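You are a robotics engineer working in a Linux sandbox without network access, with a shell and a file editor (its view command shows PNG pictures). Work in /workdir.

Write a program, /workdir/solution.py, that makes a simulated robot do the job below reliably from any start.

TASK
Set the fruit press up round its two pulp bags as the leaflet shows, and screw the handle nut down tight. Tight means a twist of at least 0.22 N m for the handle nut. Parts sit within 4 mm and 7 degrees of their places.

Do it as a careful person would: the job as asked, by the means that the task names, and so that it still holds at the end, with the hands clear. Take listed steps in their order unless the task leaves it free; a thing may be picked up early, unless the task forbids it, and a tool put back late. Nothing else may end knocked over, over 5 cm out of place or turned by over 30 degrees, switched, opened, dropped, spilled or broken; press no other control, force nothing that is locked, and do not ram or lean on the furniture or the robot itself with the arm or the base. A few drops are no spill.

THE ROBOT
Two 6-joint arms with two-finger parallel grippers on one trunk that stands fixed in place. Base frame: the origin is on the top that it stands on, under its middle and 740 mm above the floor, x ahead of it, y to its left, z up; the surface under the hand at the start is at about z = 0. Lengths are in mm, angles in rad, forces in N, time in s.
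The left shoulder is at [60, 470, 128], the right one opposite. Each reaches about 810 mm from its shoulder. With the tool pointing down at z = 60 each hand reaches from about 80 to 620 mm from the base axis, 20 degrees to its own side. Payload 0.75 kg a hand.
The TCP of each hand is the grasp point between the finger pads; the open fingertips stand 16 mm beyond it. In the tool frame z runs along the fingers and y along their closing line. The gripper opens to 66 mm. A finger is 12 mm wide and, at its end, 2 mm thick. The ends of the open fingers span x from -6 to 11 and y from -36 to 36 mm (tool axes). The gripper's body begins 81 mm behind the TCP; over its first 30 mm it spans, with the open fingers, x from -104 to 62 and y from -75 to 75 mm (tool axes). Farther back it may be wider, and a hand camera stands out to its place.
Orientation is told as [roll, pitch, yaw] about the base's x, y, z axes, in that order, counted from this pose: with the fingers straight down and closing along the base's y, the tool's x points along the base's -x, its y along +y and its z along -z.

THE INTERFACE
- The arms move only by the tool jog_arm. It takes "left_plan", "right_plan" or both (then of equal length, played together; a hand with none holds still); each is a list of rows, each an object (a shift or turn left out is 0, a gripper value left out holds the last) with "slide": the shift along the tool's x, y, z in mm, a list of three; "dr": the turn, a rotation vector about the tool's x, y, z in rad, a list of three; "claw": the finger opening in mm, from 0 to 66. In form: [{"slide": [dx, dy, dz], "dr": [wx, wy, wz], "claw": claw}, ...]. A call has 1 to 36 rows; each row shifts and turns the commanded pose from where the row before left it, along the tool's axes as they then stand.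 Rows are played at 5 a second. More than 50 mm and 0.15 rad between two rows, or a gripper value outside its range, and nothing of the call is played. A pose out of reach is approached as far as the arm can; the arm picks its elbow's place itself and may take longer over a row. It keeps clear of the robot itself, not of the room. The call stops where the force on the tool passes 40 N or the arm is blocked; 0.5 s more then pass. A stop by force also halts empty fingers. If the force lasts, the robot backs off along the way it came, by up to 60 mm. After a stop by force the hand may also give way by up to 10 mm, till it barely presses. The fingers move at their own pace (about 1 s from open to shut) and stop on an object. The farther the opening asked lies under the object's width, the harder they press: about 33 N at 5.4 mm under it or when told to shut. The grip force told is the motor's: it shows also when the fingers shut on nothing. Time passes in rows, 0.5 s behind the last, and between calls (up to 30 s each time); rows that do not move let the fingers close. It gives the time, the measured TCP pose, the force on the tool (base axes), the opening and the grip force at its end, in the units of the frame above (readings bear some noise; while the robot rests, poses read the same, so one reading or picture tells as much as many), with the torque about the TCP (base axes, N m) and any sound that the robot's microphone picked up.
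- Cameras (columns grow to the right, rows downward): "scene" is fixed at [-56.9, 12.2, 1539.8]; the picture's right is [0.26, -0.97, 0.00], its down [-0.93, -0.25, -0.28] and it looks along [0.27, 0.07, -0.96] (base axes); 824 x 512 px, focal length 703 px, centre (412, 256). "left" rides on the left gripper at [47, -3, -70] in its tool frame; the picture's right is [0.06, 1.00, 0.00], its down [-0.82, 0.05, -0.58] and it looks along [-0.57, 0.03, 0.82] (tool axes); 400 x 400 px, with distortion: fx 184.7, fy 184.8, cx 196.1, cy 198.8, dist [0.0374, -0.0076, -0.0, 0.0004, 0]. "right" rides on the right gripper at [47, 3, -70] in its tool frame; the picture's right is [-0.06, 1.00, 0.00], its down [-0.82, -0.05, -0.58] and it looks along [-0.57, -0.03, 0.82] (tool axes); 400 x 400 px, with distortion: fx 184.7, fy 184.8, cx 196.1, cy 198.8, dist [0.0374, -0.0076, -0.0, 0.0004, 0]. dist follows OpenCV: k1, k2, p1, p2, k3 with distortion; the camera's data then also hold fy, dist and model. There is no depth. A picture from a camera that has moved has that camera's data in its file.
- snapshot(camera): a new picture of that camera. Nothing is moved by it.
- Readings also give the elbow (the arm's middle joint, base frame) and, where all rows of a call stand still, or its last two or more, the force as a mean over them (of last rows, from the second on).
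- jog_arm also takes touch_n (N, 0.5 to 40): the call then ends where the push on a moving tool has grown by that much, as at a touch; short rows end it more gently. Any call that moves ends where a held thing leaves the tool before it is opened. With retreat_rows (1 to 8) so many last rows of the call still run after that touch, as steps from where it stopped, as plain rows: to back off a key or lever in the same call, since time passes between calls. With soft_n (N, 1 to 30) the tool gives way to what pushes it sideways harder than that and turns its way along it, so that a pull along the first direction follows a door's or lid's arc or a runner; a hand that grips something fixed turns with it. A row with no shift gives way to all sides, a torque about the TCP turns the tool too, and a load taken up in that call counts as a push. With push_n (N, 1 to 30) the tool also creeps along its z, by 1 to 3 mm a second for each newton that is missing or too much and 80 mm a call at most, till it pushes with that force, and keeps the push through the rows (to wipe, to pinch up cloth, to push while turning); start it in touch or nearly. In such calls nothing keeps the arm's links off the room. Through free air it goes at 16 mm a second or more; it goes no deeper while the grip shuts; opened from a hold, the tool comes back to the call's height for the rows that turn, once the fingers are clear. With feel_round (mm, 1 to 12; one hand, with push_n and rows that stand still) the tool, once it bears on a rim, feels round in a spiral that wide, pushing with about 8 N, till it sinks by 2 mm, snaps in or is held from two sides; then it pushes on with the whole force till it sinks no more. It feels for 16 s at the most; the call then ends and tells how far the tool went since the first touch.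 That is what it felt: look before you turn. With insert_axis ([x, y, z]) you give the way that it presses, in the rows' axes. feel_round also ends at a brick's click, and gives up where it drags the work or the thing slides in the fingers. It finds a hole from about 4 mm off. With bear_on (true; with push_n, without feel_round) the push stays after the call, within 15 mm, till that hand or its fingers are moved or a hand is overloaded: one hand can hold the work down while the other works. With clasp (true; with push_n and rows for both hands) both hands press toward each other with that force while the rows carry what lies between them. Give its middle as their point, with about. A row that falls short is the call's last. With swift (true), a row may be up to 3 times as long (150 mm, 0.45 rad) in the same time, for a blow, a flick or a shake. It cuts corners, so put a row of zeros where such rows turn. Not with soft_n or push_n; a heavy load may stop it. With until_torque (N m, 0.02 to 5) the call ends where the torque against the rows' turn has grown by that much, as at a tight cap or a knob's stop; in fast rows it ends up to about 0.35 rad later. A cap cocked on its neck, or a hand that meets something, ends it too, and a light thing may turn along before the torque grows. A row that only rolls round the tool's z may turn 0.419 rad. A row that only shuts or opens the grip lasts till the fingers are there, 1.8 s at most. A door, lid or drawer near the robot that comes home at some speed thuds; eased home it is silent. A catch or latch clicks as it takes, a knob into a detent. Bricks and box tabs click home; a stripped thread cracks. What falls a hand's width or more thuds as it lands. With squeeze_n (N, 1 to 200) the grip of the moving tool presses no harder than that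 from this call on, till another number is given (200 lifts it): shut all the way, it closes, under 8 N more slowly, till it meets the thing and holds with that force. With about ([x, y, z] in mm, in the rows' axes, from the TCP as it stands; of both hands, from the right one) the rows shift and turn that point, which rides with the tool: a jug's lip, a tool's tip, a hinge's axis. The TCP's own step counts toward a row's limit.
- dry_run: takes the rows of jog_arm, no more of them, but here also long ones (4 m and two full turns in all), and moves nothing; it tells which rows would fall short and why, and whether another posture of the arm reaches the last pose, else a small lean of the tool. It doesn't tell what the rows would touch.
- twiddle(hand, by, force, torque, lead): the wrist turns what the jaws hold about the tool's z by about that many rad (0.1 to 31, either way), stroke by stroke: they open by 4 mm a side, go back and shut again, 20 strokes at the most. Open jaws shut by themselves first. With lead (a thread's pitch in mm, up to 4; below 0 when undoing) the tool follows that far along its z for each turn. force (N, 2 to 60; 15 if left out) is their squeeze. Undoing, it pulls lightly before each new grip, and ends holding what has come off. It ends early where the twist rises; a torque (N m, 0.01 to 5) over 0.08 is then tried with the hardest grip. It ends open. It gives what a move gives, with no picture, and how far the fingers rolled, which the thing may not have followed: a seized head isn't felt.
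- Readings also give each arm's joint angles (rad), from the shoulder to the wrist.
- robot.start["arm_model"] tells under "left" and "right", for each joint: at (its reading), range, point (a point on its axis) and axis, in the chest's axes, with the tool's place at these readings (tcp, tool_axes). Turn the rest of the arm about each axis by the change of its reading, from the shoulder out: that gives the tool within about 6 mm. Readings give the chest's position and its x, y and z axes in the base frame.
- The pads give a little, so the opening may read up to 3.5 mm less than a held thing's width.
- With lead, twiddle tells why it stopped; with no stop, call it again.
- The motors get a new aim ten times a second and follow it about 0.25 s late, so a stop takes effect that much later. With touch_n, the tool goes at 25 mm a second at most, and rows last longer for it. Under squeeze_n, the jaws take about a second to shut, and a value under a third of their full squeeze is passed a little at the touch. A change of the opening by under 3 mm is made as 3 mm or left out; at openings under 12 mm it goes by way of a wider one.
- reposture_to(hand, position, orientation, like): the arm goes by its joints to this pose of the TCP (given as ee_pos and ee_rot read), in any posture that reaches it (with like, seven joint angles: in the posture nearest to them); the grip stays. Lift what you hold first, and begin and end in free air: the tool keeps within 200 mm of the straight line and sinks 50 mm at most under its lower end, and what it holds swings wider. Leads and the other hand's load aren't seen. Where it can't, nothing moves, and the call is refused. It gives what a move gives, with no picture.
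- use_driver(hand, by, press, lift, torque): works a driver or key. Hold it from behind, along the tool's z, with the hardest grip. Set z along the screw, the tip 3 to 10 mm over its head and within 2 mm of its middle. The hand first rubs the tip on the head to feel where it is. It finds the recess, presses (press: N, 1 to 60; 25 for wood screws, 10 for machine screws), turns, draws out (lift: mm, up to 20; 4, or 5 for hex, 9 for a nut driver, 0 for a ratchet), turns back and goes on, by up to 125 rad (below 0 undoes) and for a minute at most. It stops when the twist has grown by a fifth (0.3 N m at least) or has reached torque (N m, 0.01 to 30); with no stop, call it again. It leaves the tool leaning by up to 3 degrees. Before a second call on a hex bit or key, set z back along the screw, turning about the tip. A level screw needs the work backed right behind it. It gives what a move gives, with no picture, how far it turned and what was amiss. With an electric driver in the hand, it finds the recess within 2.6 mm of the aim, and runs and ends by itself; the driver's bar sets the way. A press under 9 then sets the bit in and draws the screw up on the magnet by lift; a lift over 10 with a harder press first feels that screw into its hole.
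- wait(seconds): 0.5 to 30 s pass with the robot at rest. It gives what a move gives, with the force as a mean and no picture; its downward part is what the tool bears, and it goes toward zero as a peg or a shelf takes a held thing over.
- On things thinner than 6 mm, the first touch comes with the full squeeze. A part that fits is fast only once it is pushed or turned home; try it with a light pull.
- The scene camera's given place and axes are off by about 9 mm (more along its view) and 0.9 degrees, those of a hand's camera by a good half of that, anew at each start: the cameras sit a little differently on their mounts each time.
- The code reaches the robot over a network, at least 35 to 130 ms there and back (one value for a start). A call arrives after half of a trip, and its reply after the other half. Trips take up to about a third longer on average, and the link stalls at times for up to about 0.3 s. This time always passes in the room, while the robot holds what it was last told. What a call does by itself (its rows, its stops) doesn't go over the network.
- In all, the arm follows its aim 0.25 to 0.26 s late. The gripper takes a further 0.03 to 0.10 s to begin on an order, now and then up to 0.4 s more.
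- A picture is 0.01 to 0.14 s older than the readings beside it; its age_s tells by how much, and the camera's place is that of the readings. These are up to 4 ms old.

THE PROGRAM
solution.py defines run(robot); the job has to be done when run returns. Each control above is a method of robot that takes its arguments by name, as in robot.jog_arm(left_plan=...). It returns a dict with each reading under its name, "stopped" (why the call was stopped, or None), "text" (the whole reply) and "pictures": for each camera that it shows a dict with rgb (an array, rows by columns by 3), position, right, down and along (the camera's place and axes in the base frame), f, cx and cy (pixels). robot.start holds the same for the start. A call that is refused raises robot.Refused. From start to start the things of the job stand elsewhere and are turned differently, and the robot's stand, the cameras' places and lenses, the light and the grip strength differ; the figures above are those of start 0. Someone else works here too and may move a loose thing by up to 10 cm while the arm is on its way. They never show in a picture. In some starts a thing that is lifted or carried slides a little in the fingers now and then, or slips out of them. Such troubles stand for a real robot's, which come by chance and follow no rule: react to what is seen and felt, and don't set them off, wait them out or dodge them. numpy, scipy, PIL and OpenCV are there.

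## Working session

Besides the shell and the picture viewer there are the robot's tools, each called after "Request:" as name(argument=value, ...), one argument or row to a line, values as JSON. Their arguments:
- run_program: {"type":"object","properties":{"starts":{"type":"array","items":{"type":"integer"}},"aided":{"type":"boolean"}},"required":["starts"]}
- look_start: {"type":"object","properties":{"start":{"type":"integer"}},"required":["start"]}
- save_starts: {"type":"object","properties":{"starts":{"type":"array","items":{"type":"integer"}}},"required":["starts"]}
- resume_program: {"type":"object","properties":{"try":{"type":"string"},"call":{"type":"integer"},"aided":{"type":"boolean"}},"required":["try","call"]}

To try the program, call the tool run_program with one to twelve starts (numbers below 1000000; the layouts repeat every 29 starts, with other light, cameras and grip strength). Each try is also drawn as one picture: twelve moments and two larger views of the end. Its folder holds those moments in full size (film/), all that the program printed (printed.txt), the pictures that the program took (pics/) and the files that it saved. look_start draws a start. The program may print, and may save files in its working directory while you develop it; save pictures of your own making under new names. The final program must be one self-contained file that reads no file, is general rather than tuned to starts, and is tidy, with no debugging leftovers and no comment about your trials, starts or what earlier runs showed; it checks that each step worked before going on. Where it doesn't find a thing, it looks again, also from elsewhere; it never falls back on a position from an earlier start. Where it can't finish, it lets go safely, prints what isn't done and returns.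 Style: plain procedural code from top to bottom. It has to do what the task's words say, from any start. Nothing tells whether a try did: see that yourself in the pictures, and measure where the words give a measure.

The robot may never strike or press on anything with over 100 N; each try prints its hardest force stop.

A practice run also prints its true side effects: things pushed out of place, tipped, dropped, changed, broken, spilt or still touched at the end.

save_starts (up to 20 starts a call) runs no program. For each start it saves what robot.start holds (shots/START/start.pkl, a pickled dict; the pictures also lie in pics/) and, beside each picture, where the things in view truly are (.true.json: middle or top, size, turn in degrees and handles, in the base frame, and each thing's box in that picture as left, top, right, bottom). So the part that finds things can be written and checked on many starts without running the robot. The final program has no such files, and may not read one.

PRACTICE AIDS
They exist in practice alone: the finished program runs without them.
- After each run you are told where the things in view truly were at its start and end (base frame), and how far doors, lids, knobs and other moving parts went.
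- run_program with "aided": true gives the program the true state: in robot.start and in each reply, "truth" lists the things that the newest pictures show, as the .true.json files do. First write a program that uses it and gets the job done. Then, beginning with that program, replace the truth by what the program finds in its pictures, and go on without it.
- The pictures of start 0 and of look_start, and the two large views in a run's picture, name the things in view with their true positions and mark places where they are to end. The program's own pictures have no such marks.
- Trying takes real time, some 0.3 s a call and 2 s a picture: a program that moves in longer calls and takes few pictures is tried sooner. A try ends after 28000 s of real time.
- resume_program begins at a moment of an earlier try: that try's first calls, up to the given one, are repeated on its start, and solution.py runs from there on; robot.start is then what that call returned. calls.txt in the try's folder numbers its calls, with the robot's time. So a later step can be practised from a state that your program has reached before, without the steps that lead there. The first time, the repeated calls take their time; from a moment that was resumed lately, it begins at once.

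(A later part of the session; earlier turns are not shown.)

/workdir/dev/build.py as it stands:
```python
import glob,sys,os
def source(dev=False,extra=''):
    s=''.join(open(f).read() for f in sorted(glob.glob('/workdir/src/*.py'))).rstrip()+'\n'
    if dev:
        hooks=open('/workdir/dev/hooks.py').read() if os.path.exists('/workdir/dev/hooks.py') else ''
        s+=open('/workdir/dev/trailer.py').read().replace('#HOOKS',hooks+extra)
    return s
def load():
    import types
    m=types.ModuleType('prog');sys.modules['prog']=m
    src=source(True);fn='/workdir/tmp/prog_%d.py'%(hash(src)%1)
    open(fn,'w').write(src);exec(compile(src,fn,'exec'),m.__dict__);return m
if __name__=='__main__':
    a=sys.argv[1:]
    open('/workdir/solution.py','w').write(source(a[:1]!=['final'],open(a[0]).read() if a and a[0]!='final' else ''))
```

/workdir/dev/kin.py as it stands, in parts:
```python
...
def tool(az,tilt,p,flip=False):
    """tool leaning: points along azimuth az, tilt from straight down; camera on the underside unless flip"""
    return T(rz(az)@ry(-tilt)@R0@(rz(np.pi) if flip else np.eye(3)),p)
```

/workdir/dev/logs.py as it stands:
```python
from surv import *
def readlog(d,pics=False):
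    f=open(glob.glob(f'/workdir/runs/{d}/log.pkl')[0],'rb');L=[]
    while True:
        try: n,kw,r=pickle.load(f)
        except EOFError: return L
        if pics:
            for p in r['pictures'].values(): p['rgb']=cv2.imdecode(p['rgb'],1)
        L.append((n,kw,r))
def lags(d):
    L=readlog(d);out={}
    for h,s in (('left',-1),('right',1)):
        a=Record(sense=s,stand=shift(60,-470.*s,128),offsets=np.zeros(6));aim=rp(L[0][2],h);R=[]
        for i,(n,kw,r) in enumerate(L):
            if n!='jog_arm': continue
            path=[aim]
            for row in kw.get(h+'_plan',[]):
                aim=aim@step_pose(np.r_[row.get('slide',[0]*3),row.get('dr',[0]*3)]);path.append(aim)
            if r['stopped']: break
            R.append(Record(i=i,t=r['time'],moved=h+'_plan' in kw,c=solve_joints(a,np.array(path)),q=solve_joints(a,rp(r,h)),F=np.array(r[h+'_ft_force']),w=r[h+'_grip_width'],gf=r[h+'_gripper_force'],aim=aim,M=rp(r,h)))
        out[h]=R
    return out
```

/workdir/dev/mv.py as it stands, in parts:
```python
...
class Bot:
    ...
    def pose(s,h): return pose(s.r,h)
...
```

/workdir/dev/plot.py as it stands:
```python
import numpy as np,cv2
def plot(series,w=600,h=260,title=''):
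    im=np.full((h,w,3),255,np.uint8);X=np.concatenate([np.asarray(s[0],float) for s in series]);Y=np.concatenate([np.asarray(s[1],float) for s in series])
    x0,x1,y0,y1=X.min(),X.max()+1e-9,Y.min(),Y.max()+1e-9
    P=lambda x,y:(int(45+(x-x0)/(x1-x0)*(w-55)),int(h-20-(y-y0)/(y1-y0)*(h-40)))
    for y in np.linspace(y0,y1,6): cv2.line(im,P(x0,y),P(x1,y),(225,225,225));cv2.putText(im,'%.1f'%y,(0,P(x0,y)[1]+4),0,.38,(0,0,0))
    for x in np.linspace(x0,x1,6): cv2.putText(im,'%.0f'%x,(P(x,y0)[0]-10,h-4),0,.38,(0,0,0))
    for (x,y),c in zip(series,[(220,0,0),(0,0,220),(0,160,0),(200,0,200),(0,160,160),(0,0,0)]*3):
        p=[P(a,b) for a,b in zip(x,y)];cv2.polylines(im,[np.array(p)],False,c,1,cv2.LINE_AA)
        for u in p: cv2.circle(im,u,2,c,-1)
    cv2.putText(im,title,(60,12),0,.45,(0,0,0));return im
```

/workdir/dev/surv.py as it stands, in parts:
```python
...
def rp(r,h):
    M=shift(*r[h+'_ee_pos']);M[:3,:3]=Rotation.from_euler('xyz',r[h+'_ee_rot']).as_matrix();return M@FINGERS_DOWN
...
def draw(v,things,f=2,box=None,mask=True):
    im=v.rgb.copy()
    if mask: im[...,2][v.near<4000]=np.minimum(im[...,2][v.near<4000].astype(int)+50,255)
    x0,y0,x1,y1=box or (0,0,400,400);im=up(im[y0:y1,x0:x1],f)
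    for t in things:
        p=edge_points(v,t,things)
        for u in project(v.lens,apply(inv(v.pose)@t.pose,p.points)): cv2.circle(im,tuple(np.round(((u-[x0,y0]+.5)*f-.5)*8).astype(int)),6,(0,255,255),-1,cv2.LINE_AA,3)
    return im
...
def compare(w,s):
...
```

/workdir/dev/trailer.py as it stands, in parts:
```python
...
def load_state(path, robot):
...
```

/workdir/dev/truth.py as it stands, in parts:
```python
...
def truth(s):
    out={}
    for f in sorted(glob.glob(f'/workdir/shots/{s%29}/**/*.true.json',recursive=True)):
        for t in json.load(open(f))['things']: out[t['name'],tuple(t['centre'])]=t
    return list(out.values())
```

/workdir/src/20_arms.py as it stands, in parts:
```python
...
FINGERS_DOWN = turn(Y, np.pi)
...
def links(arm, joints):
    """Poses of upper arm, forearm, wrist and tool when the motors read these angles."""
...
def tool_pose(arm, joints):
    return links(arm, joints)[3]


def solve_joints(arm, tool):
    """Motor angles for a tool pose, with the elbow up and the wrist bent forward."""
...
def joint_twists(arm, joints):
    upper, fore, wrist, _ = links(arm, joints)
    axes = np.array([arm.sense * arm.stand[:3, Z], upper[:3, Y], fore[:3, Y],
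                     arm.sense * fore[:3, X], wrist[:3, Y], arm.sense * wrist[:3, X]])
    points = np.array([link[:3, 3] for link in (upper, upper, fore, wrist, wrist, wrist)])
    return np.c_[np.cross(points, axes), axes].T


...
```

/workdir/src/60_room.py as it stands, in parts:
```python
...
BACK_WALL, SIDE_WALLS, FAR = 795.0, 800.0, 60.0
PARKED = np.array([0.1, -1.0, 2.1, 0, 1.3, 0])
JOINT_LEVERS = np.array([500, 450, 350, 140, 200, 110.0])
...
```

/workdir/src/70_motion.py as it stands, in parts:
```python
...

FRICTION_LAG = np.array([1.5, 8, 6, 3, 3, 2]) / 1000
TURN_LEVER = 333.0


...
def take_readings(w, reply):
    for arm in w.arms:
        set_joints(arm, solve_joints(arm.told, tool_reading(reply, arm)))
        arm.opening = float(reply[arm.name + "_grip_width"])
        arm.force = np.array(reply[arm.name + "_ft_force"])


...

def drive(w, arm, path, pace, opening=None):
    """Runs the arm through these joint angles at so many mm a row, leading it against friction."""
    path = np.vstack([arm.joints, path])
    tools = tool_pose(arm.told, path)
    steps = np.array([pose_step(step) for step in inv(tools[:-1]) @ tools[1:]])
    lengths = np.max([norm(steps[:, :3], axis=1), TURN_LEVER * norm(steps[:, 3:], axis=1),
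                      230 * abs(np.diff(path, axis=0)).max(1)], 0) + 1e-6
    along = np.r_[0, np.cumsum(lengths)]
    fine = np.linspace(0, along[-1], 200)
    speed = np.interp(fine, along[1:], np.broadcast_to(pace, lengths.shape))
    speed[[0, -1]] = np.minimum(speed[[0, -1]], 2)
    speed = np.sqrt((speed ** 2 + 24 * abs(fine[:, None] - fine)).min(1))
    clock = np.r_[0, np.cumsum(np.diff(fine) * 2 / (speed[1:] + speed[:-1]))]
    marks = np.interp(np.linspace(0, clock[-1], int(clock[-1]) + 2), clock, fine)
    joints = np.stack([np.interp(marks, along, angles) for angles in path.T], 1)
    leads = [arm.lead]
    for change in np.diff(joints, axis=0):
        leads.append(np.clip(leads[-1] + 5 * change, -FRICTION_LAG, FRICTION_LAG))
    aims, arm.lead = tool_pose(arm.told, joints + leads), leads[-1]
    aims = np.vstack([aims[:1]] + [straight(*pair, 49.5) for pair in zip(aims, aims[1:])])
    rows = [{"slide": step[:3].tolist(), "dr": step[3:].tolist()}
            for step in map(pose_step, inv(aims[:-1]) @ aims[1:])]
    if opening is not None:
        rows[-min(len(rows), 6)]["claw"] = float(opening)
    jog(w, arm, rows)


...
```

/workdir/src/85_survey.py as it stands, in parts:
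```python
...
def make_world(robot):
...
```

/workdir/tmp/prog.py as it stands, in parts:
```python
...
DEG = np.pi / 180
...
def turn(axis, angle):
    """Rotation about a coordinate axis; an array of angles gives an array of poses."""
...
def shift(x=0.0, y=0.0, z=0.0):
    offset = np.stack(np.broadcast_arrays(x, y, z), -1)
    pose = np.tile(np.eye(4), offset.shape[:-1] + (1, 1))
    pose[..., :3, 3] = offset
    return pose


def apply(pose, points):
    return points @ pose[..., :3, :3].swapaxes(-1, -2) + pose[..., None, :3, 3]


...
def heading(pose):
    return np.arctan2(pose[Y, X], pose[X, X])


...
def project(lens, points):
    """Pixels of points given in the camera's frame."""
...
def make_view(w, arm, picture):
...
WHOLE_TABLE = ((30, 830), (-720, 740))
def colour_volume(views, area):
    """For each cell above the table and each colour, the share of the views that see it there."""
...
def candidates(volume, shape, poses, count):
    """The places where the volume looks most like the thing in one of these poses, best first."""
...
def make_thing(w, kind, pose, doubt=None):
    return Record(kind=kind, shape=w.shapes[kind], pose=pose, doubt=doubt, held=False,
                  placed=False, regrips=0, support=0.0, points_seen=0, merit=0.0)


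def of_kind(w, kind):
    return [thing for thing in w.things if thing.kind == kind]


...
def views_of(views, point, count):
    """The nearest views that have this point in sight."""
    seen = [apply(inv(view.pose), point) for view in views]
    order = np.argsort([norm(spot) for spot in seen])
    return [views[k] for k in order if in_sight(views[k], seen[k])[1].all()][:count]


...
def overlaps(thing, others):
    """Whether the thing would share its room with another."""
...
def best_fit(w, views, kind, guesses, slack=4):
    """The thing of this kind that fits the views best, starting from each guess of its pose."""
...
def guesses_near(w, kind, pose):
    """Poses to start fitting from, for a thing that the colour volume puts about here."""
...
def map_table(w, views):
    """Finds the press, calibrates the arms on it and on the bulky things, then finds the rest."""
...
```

View /workdir/tmp/a.png

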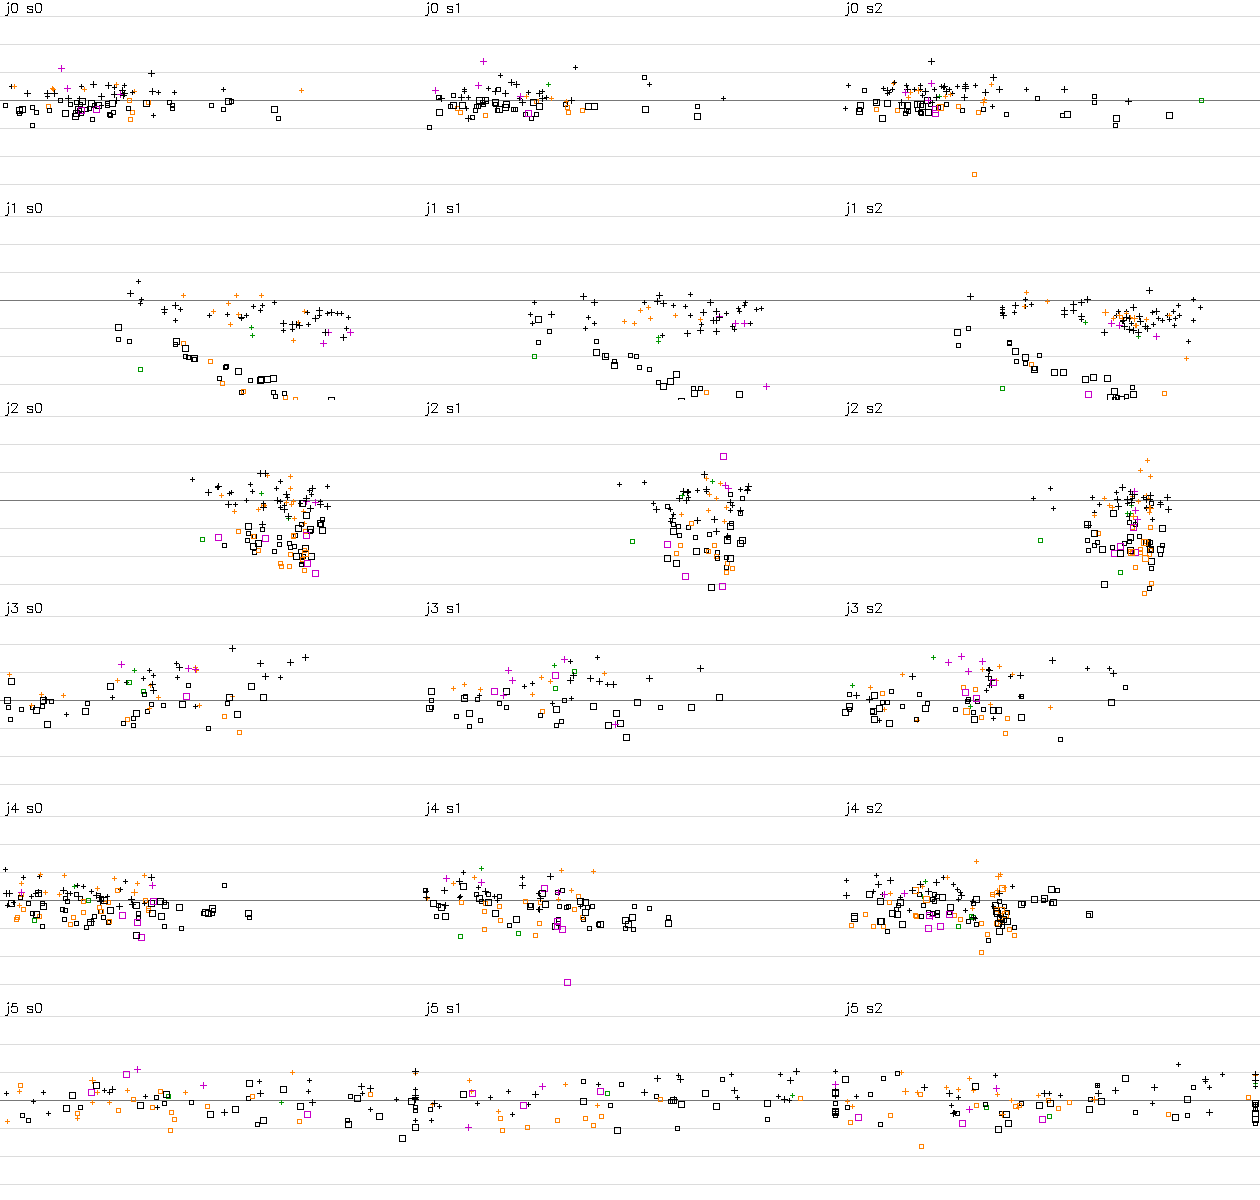

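```bash
cd /workdir && cat > tmp/w4.py <<'E'
import sys;sys.path.insert(0,'dev')
from logs import *
from scipy.optimize import least_squares
D=pickle.load(open('tmp/lag.pkl','rb'))
keys=[k for k in D if k[0]!=6]
C=[]
for n,(s,h) in enumerate(keys):
    R=D[s,h];a=Record(sense=-1 if h=='left' else 1,stand=shift(60,470.*(1 if h=='left' else -1),128),offsets=np.zeros(6))
    M0=rp(readlog(f'012_start{s}')[0][2],h)
    A0=shift(*M0[:3,3]+[-1,0,[5,10,3.5,9.5,7.5,10.4][n]])@FINGERS_DOWN;fix=A0@inv(M0)
    for p,r in zip(R,R[1:]):
        if not r.moved or r.q[1]<-.9 or p.q[1]<-.9: continue
        c=solve_joints(a,fix@tool_pose(a,r.c))
        T=joint_twists(a,r.q);tool=tool_pose(a,r.q)
        lev=lambda pt:(T[:3].T+np.cross(T[3:].T,pt))[:,2]
        load=0
        if r.gf>3 and abs(c[-1]-c[0]).max()>0: load=1 if abs(r.w-17.7)<2 else 2 if abs(r.w-39.8)<1 and r.gf<22 else 3
        c=np.vstack([np.tile(c[0],(37-len(c),1)),c])
        C.append(Record(n=n,c=c,q0=p.q,q=r.q,lh=lev(apply(tool,np.array([0,0,-110.]))[0]),lt=lev(tool[:3,3]+[0,0,-30]),load=load,J=T[:3]+np.cross(T[3:].T,tool[:3,3]).T,size=norm((tool-tool_pose(a,p.q))[:3,3]),i=r.i))
g=lambda k:np.array([getattr(x,k) for x in C]);c,q0,q,lh,lt,load,J,size=map(g,'c q0 q lh lt load J size'.split())
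def pred(x):
    a,b,e,cc=x[:24].reshape(4,6);m=np.r_[0,x[24:27]][load][:,None]
    W=lh*1+0*lt
    sag=(e*lh+cc*m*lt)/1e5;band=np.maximum(a+b*abs(lh+x[28]*m*lt)/100,0)/1e3
    p=q0.copy()
    for k in range(1,37):
        pp=p;p=np.clip(p,c[:,k]-sag-band,c[:,k]-sag+band)
    return p-x[27]*(p-pp)
x0=np.r_[3,-1,2,1,2,1, 0,2.8,1.5,4,1,0, 0,4,2.5,7,4,0, 0,1,.8,5,2,0, 1.5,1,.24,.1,.1]
f=least_squares(lambda x:np.r_[((pred(x)-q)*1000/3).ravel(),(x-x0)*.3],x0,loss='soft_l1');x=f.x
np.set_printoptions(precision=2,suppress=True,linewidth=200)
print(x[:24].reshape(4,6),x[24:])
r=q-pred(x);print('med joint',np.median(abs(r),0)*1000)
E=np.einsum('nij,nj->ni',J,r)
for name,m in (('tiny',size<4),('small',(size>=4)&(size<15)),('mid',(size>=15)&(size<80)),('long',size>=80)):
    print(name,m.sum(),'med xyz',np.median(abs(E[m]),0),'90%',np.percentile(abs(E[m]),90,0), 'norm med %.1f'%np.median(norm(E[m],axis=1)))
    i=np.flatnonzero(m);i=i[i>0]
    print('   autocorr joints',np.array([np.corrcoef(np.clip(r[i,j],-.012,.012),np.clip(r[i-1,j],-.012,.012))[0,1] for j in range(6)]),'xyz',np.array([np.corrcoef(np.clip(E[i,j],-4,4),np.clip(E[i-1,j],-4,4))[0,1] for j in range(3)]))
E
python tmp/w4.py
```

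```text
[[ 3.63 -2.11  3.91  3.06  3.83  3.47]
 [ 0.    3.33  1.46  0.25  1.4  -0.  ]
 [ 0.    3.36  3.83  4.1  -7.61 -0.  ]
 [-0.    0.62  1.43  0.2  -0.55 -0.  ]] [1.05 1.92 0.24 0.01 0.15]
med joint [1.19 2.   3.64 2.76 3.43 5.  ]
tiny 328 med xyz [0.52 0.54 0.82] 90% [1.46 1.51 2.73] norm med 1.5
   autocorr joints [0.59 0.63 0.51 0.36 0.48 0.62] xyz [0.55 0.62 0.42]
small 179 med xyz [0.55 0.53 1.26] 90% [1.56 1.6  3.37] norm med 1.9
   autocorr joints [0.58 0.57 0.38 0.4  0.32 0.67] xyz [0.63 0.61 0.28]
mid 194 med xyz [0.69 0.76 1.05] 90% [2.34 1.98 2.7 ] norm med 1.8
   autocorr joints [0.55 0.55 0.34 0.39 0.44 0.57] xyz [0.5  0.46 0.24]
long 155 med xyz [0.9  0.92 1.05] 90% [2.12 2.48 2.53] norm med 2.2
   autocorr joints [0.46 0.23 0.33 0.27 0.25 0.3 ] xyz [0.05 0.39 0.21]
```

```bash
cd /workdir && cat >> tmp/w4.py <<'E'
from plot import plot
n=g('n');ii=g('i')
ims=[np.hstack([plot([(ii[n==k],np.clip((c[n==k,-1,j]-q[n==k,j])*1000,-30,30))],700,220,f'lag j{j} arm{k}') for j in (3,5)]) for k in (0,1,2,4,5)]
cv2.imwrite('tmp/a.png',np.vstack(ims))
E
python tmp/w4.py >/dev/null
```

```text
(no output)
```

View /workdir/tmp/a.png

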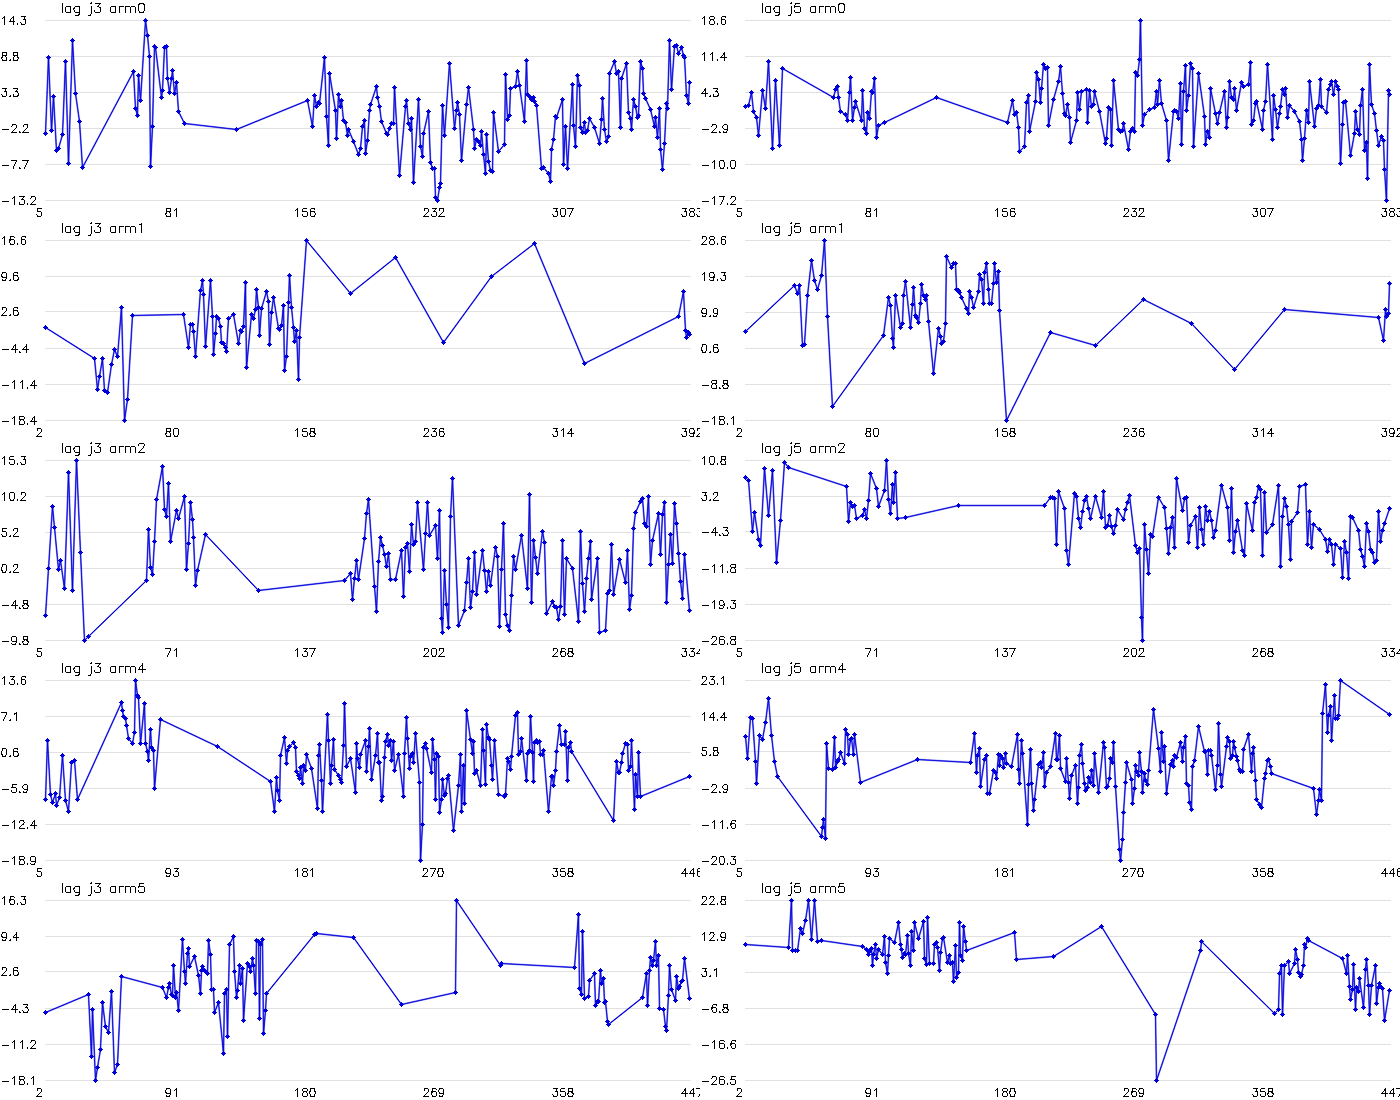

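```bash
cd /workdir && python - <<'E'
p='src/70_motion.py';s=open(p).read()
s=s.replace('''FRICTION_LAG = np.array([1.5, 8, 6, 3, 3, 2]) / 1000
TURN_LEVER = 333.0
''','''# Per joint, in rad: the lag from friction, and what each mm of the hand's lever adds to it and to the sag.
FRICTION_LAG = np.array([2.8, -1.8, 2.5, 2.5, 3, 2]) / 1e3
FRICTION_GROWTH = np.array([0, 3.1, 1.5, 0, 0, 0]) / 1e5
SAG_GROWTH = np.array([0, 3.7, 3, 0, 0, 0]) / 1e5
TURN_LEVER = 333.0
''')
s=s.replace('''def drive(w, arm, path, pace, opening=None):
    """Runs the arm through these joint angles at so many mm a row, leading it against friction."""
''','''def aims_for(arm, joints):
    """Tool poses that lead the soft arm through these postures against its weight and friction."""
    upper, fore, _, tool = links(arm.told, joints)
    levers = np.zeros_like(joints)
    for k, link in ((1, upper), (2, fore)):
        levers[:, k] = norm((tool @ shift(z=-110) - link)[:, :2, 3], axis=1)
    bands = np.maximum(FRICTION_LAG + FRICTION_GROWTH * levers, 0.002)
    leads = [arm.lead]
    for change, band in zip(np.diff(joints, axis=0), bands[1:]):
        leads.append(np.clip(leads[-1] + change / 0.002, -1, 1))
    arm.lead = leads[-1]
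    return tool_pose(arm.told, joints + bands * leads - SAG_GROWTH * levers)


def drive(w, arm, path, pace, opening=None):
    """Runs the arm through these joint angles at so many mm a row."""
''')
s=s.replace('''    leads = [arm.lead]
    for change in np.diff(joints, axis=0):
        leads.append(np.clip(leads[-1] + 5 * change, -FRICTION_LAG, FRICTION_LAG))
    aims, arm.lead = tool_pose(arm.told, joints + leads), leads[-1]
''','''    aims = aims_for(arm, joints)
''')
s=s.replace('''    for change, band in zip(np.diff(joints, axis=0), bands[1:]):
''','''    for change in np.diff(joints, axis=0):
''')
open(p,'w').write(s)
p='src/60_room.py';s=open(p).read()
s=s.replace("PARKED = np.array([0.1, -1.0, 2.1, 0, 1.3, 0])","PARKED = np.array([0.1, -0.8, 1.9, 0, 1.6, 0])")
open(p,'w').write(s)
E
tail -22 runs/012_start0/trace.txt; cat runs/012_start3/printed.txt; cat tmp/u7.py; sed -n 40,70p dev/surv.py; cat dev/P.py; tail -3 runs/012_start0/calls.txt | cut -c1-400
```

```text
[378 598] settle 1 calls 0.7
[379 599]    glide 9 err [-1.1  0.6 -0.3] F [ 0.8 -0.4  0.3]
[380 600]    glide 4 err [-0.3 -0.7  2.6] F [0.9 0.3 6.5]
[381 600]    glide 3 err [-1.3 -1.   2.7] F [ 0.8  3.6 11.6]
[381 600] lower True (-2.4 0.3 1.2 | 0.1 0.4 0.4)
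[382 602] fingers 53.0 -> 53.1
[383 603]    glide 55 err [-0.5  1.8 -2.9] F [-0.6 -0.9 -1.8]
[383 603] ==== MOVE 12 stave right final tilt 30 w 9 from [128. 150.] to [444.  52.] cpu 46
[383 603]    route 38 pts mingap 42
[384 608] travel left err 5.4
[384 608]    route 23 pts mingap 47
[385 613] travel right err 6.5
[385 613]    route 42 pts mingap 43
[386 619] travel left err 4.4
[387 619] locate (0.1 -2.3 -0.5 | 0.2 -0.3 0.8) sup 0.64 merit 0.38 n 203
[388 620]    glide 44 err [0.3 1.6 0.9] F [ 0.  -1.1  0.5]
[389 622]    glide 21 err [ 0.7 -0.2 -1.5] F [-1.7 -3.5  0.1]
[390 623]    glide 2 err [ 0.2 -0.9 -0.2] F [-1.2 -5.3  0.1]
[390 623] settle 1 calls 1.0
[391 624] fingers 0 -> 7.6
[392 625]    glide 38 err [  0.2  -1.9 -10.7] F [ 0.2  0.5 -2. ]
[392 625]    route 31 pts mingap 15
[53 128s] map 21 cpu 36 ba 0.46 ra 0.63 le 0.41 fl 0.75 ba 0.91 ba 0.86 ho 0.48 pl 0.83 nu 0.79 st 0.72 st 0.72 st 0.71 st 0.69 st 0.68 st 0.64 st 0.63 st 0.20 bo 0.73 bo 0.70 bl 0.83 bl 0.79
[336 564s] CRASH Traceback (most recent call last):
  File "solution.py", line 1780, in run
    _run(_Proxy(robot))
    ~~~~^^^^^^^^^^^^^^^
  File "solution.py", line 1655, in run
    assemble(w)
    ~~~~~~~~^^^
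  File "solution.py", line 1647, in assemble
    carry_out(w, plan_move(w, kind))
    ~~~~~~~~~^^^^^^^^^^^^^^^^^^^^^^^
  File "solution.py", line 1636, in carry_out
    pick(w, move)
    ~~~~^^^^^^^^^
  File "solution.py", line 1516, in pick
    take_hold(w, move)
    ~~~~~~~~~^^^^^^^^^
  File "solution.py", line 1499, in take_hold
    locate(w, arm, thing)
    ~~~~~~^^^^^^^^^^^^^^^
  File "solution.py", line 1722, in g
    r = f(*a, **k)
  File "solution.py", line 1493, in locate
    raise RuntimeError(f"a {thing.kind} is no longer where it was")
RuntimeError: a stave is no longer where it was

[336 564s] END cpu 46
import sys;sys.path.insert(0,'dev')
from surv import *
for s in map(int,sys.argv[1:]):
    L=pickle.load(open(f'runs/009_start{s}/log.pkl','rb'));w=world(L);V=views(w,L)
    t=time.time();map_table(w,V);print(s,round(time.time()-t),compare(w,s)[0],[t.pose[:2,3] for t in of_kind(w,'leaflet')])
    pickle.dump((w,V),open(f'tmp/det{s}.pkl','wb'))
def compare(w,s):
    T=true_things(w,s);T=[t for t in T if of_kind(w,t.kind)]
    A=np.array([th.pose[:3,3] for th in T]);B=np.array([min((x.pose[:3,3] for x in of_kind(w,th.kind)),key=lambda x:norm(x-th.pose[:3,3])) for th in T]);ok=norm(A-B,axis=1)<30;A=A[ok];B=B[ok]
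    off=np.eye(4);off[:3,:3]=Rotation.align_vectors(A-A.mean(0),B-B.mean(0))[0].as_matrix();off[:3,3]=A.mean(0)-off[:3,:3]@B.mean(0)
    out=[]
    for th in T:
        c=min(of_kind(w,th.kind),key=lambda x:norm((off@x.pose-th.pose)[:3,3]));d=inv(th.pose)@off@c.pose;P=KINDS[th.kind].period;out.append('%s %.1f/%.0f'%(th.kind[:2],norm(d[:3,3]),(heading(d)/DEG+P/2)%P-P/2))
    return 'n=%d scale %.2f%% '%(len(w.things),100*(np.sqrt(B.var(0).sum()/A.var(0).sum())-1))+' '.join(out)+'\n   merit '+' '.join('%s %.2f'%(t.kind[:2],t.merit) for t in w.things),off
import os;os.environ['OPENBLAS_NUM_THREADS']='1'
import sys,pickle,time,glob;sys.path.insert(0,'/workdir/dev')
import build;prog=build.load()
from prog import *
from sheet import sheet,up,lab
from truth import truth
np.set_printoptions(precision=2,suppress=True,linewidth=200)
391 623.6 s jog_arm
392 625.3 s jog_arm
393 627.7 s jog_arm
```

```bash
cd /workdir && cat >> dev/logs.py <<'E'
def world_from(L):
    return make_world(Record(start=L[0][2]))
def views_from(w,L,idx=None):
    V=[]
    for i,(n,kw,r) in enumerate(L):
        if n=='snapshot' and (idx is None or i in idx) and kw['camera']!='scene':
            take_readings(w,r);a=w.arms[kw['camera']=='right'];v=make_view(w,a,r['pictures'][a.name]);v.i=i;V.append(v)
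    return V
def state(d,n):
    return load_state(glob.glob(f'/workdir/runs/{d}/state_{n:02d}_*')[0],None)
E
cat > tmp/w5.py <<'E'
import sys;sys.path.insert(0,'dev')
from logs import *
L=readlog('012_start0');print(L[-1][2]['text']);print(len(L[-1][1]['right_plan']))
L=readlog('012_start3',True);w=world_from(L);V=views_from(w,L,range(54));map_table(w,V);print(compare(w,3)[0])
pickle.dump((w.things,w.arms,V),open('tmp/s3.pkl','wb'))
for t in of_kind(w,'stave'): print(t.pose[:3,3],t.merit)
for t in truth(3): print(t['name'],t['centre'],t['yaw'])
E
python tmp/w5.py
```

```text
time: 627.7
left_ee_pos: [470.9, 165.5, 228.1]
left_ee_rot: [0.15, 1.033, 1.555]
left_ft_force: [-1.9, 0.7, -0.1]
left_ft_torque: [0.02, -0.03, 0.01]
left_grip_width: 66.0
left_gripper_force: 0.0
left_joint angles: [0.295, 0.389, 0.0, 1.361, 1.061, 1.391, 1.553]
left_elbow: [222.0, 421.1, 383.2]
right_ee_pos: [255.6, 37.4, 304.6]
right_ee_rot: [0.033, -0.523, 1.45]
right_ft_force: [-0.3, 0.1, -1.8]
right_ft_torque: [0.06, -0.01, 0.01]
right_grip_width: 0.0
right_gripper_force: 22.9
right_joint angles: [1.134, 0.37, 0.0, 0.892, 0.19, 1.391, -0.312]
right_elbow: [128.9, -321.0, 386.1]
right joints allow a turn about the tool's z of: [3.316, -2.618]
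chest position: [0.1, -0.3, 127.9]
chest axes: [[1.0, 0.0, 0.0], [0.0, 1.0, 0.0], [0.0, 0.0, 1.0]]
heard: thud
stopped in row 10 (right hand): the held thing left the tool; the commanded pose is now the measured one
23Traceback (most recent call last):
  File "/workdir/tmp/w5.py", line 4, in <module>
    L=readlog('012_start3',True);w=world_from(L);V=views_from(w,L,range(54));map_table(w,V);print(compare(w,3)[0])
                                                   ~~~~~~~~~~^^^^^^^^^^^^^^^
  File "/workdir/dev/logs.py", line 29, in views_from
    take_readings(w,r);a=w.arms[kw['camera']=='right'];v=make_view(w,a,r['pictures'][a.name]);v.i=i;V.append(v)
    ~~~~~~~~~~~~~^^^^^
  File "/workdir/tmp/prog_0.py", line 1041, in take_readings
    set_joints(arm, solve_joints(arm.told, tool_reading(reply, arm)))
                                           ~~~~~~~~~~~~^^^^^^^^^^^^
  File "/workdir/tmp/prog_0.py", line 1028, in tool_reading
    pose = shift(*reply[arm.name + "_ee_pos"])
                  ~~~~~^^^^^^^^^^^^^^^^^^^^^^
KeyError: 'left_ee_pos'
```

```bash
cd /workdir && python - <<'E'
p='dev/logs.py';s=open(p).read()
s=s.replace("""        if n=='snapshot' and (idx""","""        if 'left_ee_pos' in r: take_readings(w,r)
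        if n=='snapshot' and (idx""").replace("take_readings(w,r);a=w.arms[kw","a=w.arms[kw")
open(p,'w').write(s)
E
python tmp/w5.py | tail -30
```

```text
heard: thud
stopped in row 10 (right hand): the held thing left the tool; the commanded pose is now the measured one
23
[0 0s] map 21 cpu 34 ba 0.46 ra 0.63 le 0.41 fl 0.75 ba 0.91 ba 0.86 ho 0.48 pl 0.83 nu 0.79 st 0.72 st 0.72 st 0.71 st 0.69 st 0.68 st 0.64 st 0.63 st 0.20 bo 0.73 bo 0.70 bl 0.83 bl 0.79
n=21 scale 0.53% ba 1.8/-0 fl 1.8/1 st 27.9/23 st 1.5/1 st 0.7/-0 st 1.0/-1 st 2.6/1 st 0.5/-0 st 2.7/-0 st 1.3/0 ho 2.0/1 ba 1.9/-0 bo 1.6/0 bl 2.0/-0 ba 3.1/-0 bo 2.5/0
   merit ba 0.46 ra 0.63 le 0.41 fl 0.75 ba 0.91 ba 0.86 ho 0.48 pl 0.83 nu 0.79 st 0.72 st 0.72 st 0.71 st 0.69 st 0.68 st 0.64 st 0.63 st 0.20 bo 0.73 bo 0.70 bl 0.83 bl 0.79
[443.23 246.82   0.  ] 0.7165891492838394
[563.42 248.86   0.  ] 0.7217208794093463
[462.44 620.28   0.  ] 0.7053463826310971
[544.44  76.2   -0.  ] 0.694937715241594
[605.16 129.29  -0.01] 0.6778028453223786
[667.59 394.5   -0.  ] 0.6412831038221125
[569.31 557.15   0.  ] 0.6342216197874007
[423.48 474.64   8.01] 0.20009723396146245
press base [360.0, 97.0, 124.0] -90.0
cage floor [256.0, 313.0, 12.0] -86.0
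oak stave [452.0, 463.0, 68.0] 73.0
oak stave [667.0, 385.0, 60.0] 152.0
oak stave [562.0, 241.0, 60.0] -124.0
oak stave [541.0, 69.0, 60.0] 53.0
oak stave [571.0, 547.0, 60.0] 32.0
oak stave [442.0, 240.0, 60.0] 167.0
oak stave [465.0, 611.0, 60.0] -62.0
oak stave [602.0, 122.0, 60.0] 171.0
cage hoop [254.0, 546.0, 9.0] 35.0
pulp bag [494.0, -165.0, 46.0] 108.0
half-moon board [130.0, -133.0, 20.0] 158.0
press block [126.0, 139.0, 17.0] 84.0
pulp bag [493.0, -340.0, 46.0] 132.0
half-moon board [359.0, -320.0, 20.0] 142.0
```

Request:
look_start(
  start=3,
)

```text
time: 0.0
left_ee_pos: [384.0, 393.2, 284.8]
left_ee_rot: [0.005, 0.014, 0.0]
left_ft_force: [-0.4, 0.4, -0.2]
left_ft_torque: [-0.02, 0.01, -0.01]
left_grip_width: 66.0
left_gripper_force: 0.1
left_joint angles: [0.234, -0.061, 0.0, 1.452, -0.002, 1.766, 0.232]
left_elbow: [100.0, 461.0, 431.0]
right_ee_pos: [286.8, -32.5, 253.5]
right_ee_rot: [-0.016, 0.008, 0.005]
right_ft_force: [0.5, -0.4, 0.2]
right_ft_torque: [0.01, 0.01, 0.02]
right_grip_width: 66.0
right_gripper_force: 0.0
right_joint angles: [1.093, 0.593, 0.0, 0.602, 0.0, 1.963, 1.087]
right_elbow: [160.1, -277.0, 342.9]
chest position: [0.0, -0.0, 128.0]
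chest axes: [[1.0, 0.0004, 0.0], [-0.0004, 1.0, 0.0], [0.0, 0.0, 1.0]]
pictures: runs/013_start3/pics/000_scene.png, runs/013_start3/pics/000_right.png, runs/013_start3/pics/000_left.png
```

```bash
cd /workdir && cat > tmp/w6.py <<'E'
import sys;sys.path.insert(0,'dev')
from logs import *
L=readlog('012_start3',True);w=world_from(L);w.things,w.arms,V=pickle.load(open('tmp/s3.pkl','rb'))
print(of_kind(w,'rack')[0].pose[:2,3],heading(of_kind(w,'rack')[0].pose)/DEG)
def crops(pt,n,r=50,f=3):
    o=[]
    for v in views_of(V,np.array(pt),n):
        u=project(v.lens,apply(inv(v.pose),np.array(pt))[0]).astype(int);u=np.clip(u,r,400-r)
        o.append(draw(v,w.things,f,(u[0]-r,u[1]-r,u[0]+r,u[1]+r),False))
    return o
a=crops([452,470,68.],5)
vol=colour_volume(V,WHOLE_TABLE)
c=candidates(vol,w.shapes['washer'],[np.eye(4)],6)
for p in c:
    t=best_fit(w,V,'washer',guesses_near(w,'washer',p));print(p[:2,3],t.pose[:2,3],t.support,t.points_seen,t.merit,overlaps(make_thing(w,'washer',p),w.things))
for p in candidates(vol,w.shapes['stave'],turn(Z,np.arange(0,360,30)*DEG),27):
    if norm(p[:2,3]-[452,470])<70:
        t=best_fit(w,V,'stave',guesses_near(w,'stave',p));print(p[:2,3],t.pose[:3,3],t.support,t.points_seen,t.merit,overlaps(make_thing(w,'stave',p),w.things))
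b=crops(c[0][:3,3],5) if c else a
cv2.imwrite('tmp/a.png',np.vstack([np.hstack(a),np.hstack(b)])[...,::-1])
E
python tmp/w6.py
```

```text
[458.77 408.16] 0.5819640461469517
[ 138. -272.] [ 133.94 -273.7 ] 0.33413072287534784 278 0.12648255340944942 False
[418. 524.] [426.43 505.93   8.01] 0.2500221841357009 299 0.15164298682951274 False
[422. 472.] [424.04 480.7    8.01] 0.2811817332767607 261 0.2138552669312102 True
[486. 528.] [469.62 522.18   8.01] 0.2466546097851726 385 0.15992380064553838 False
```

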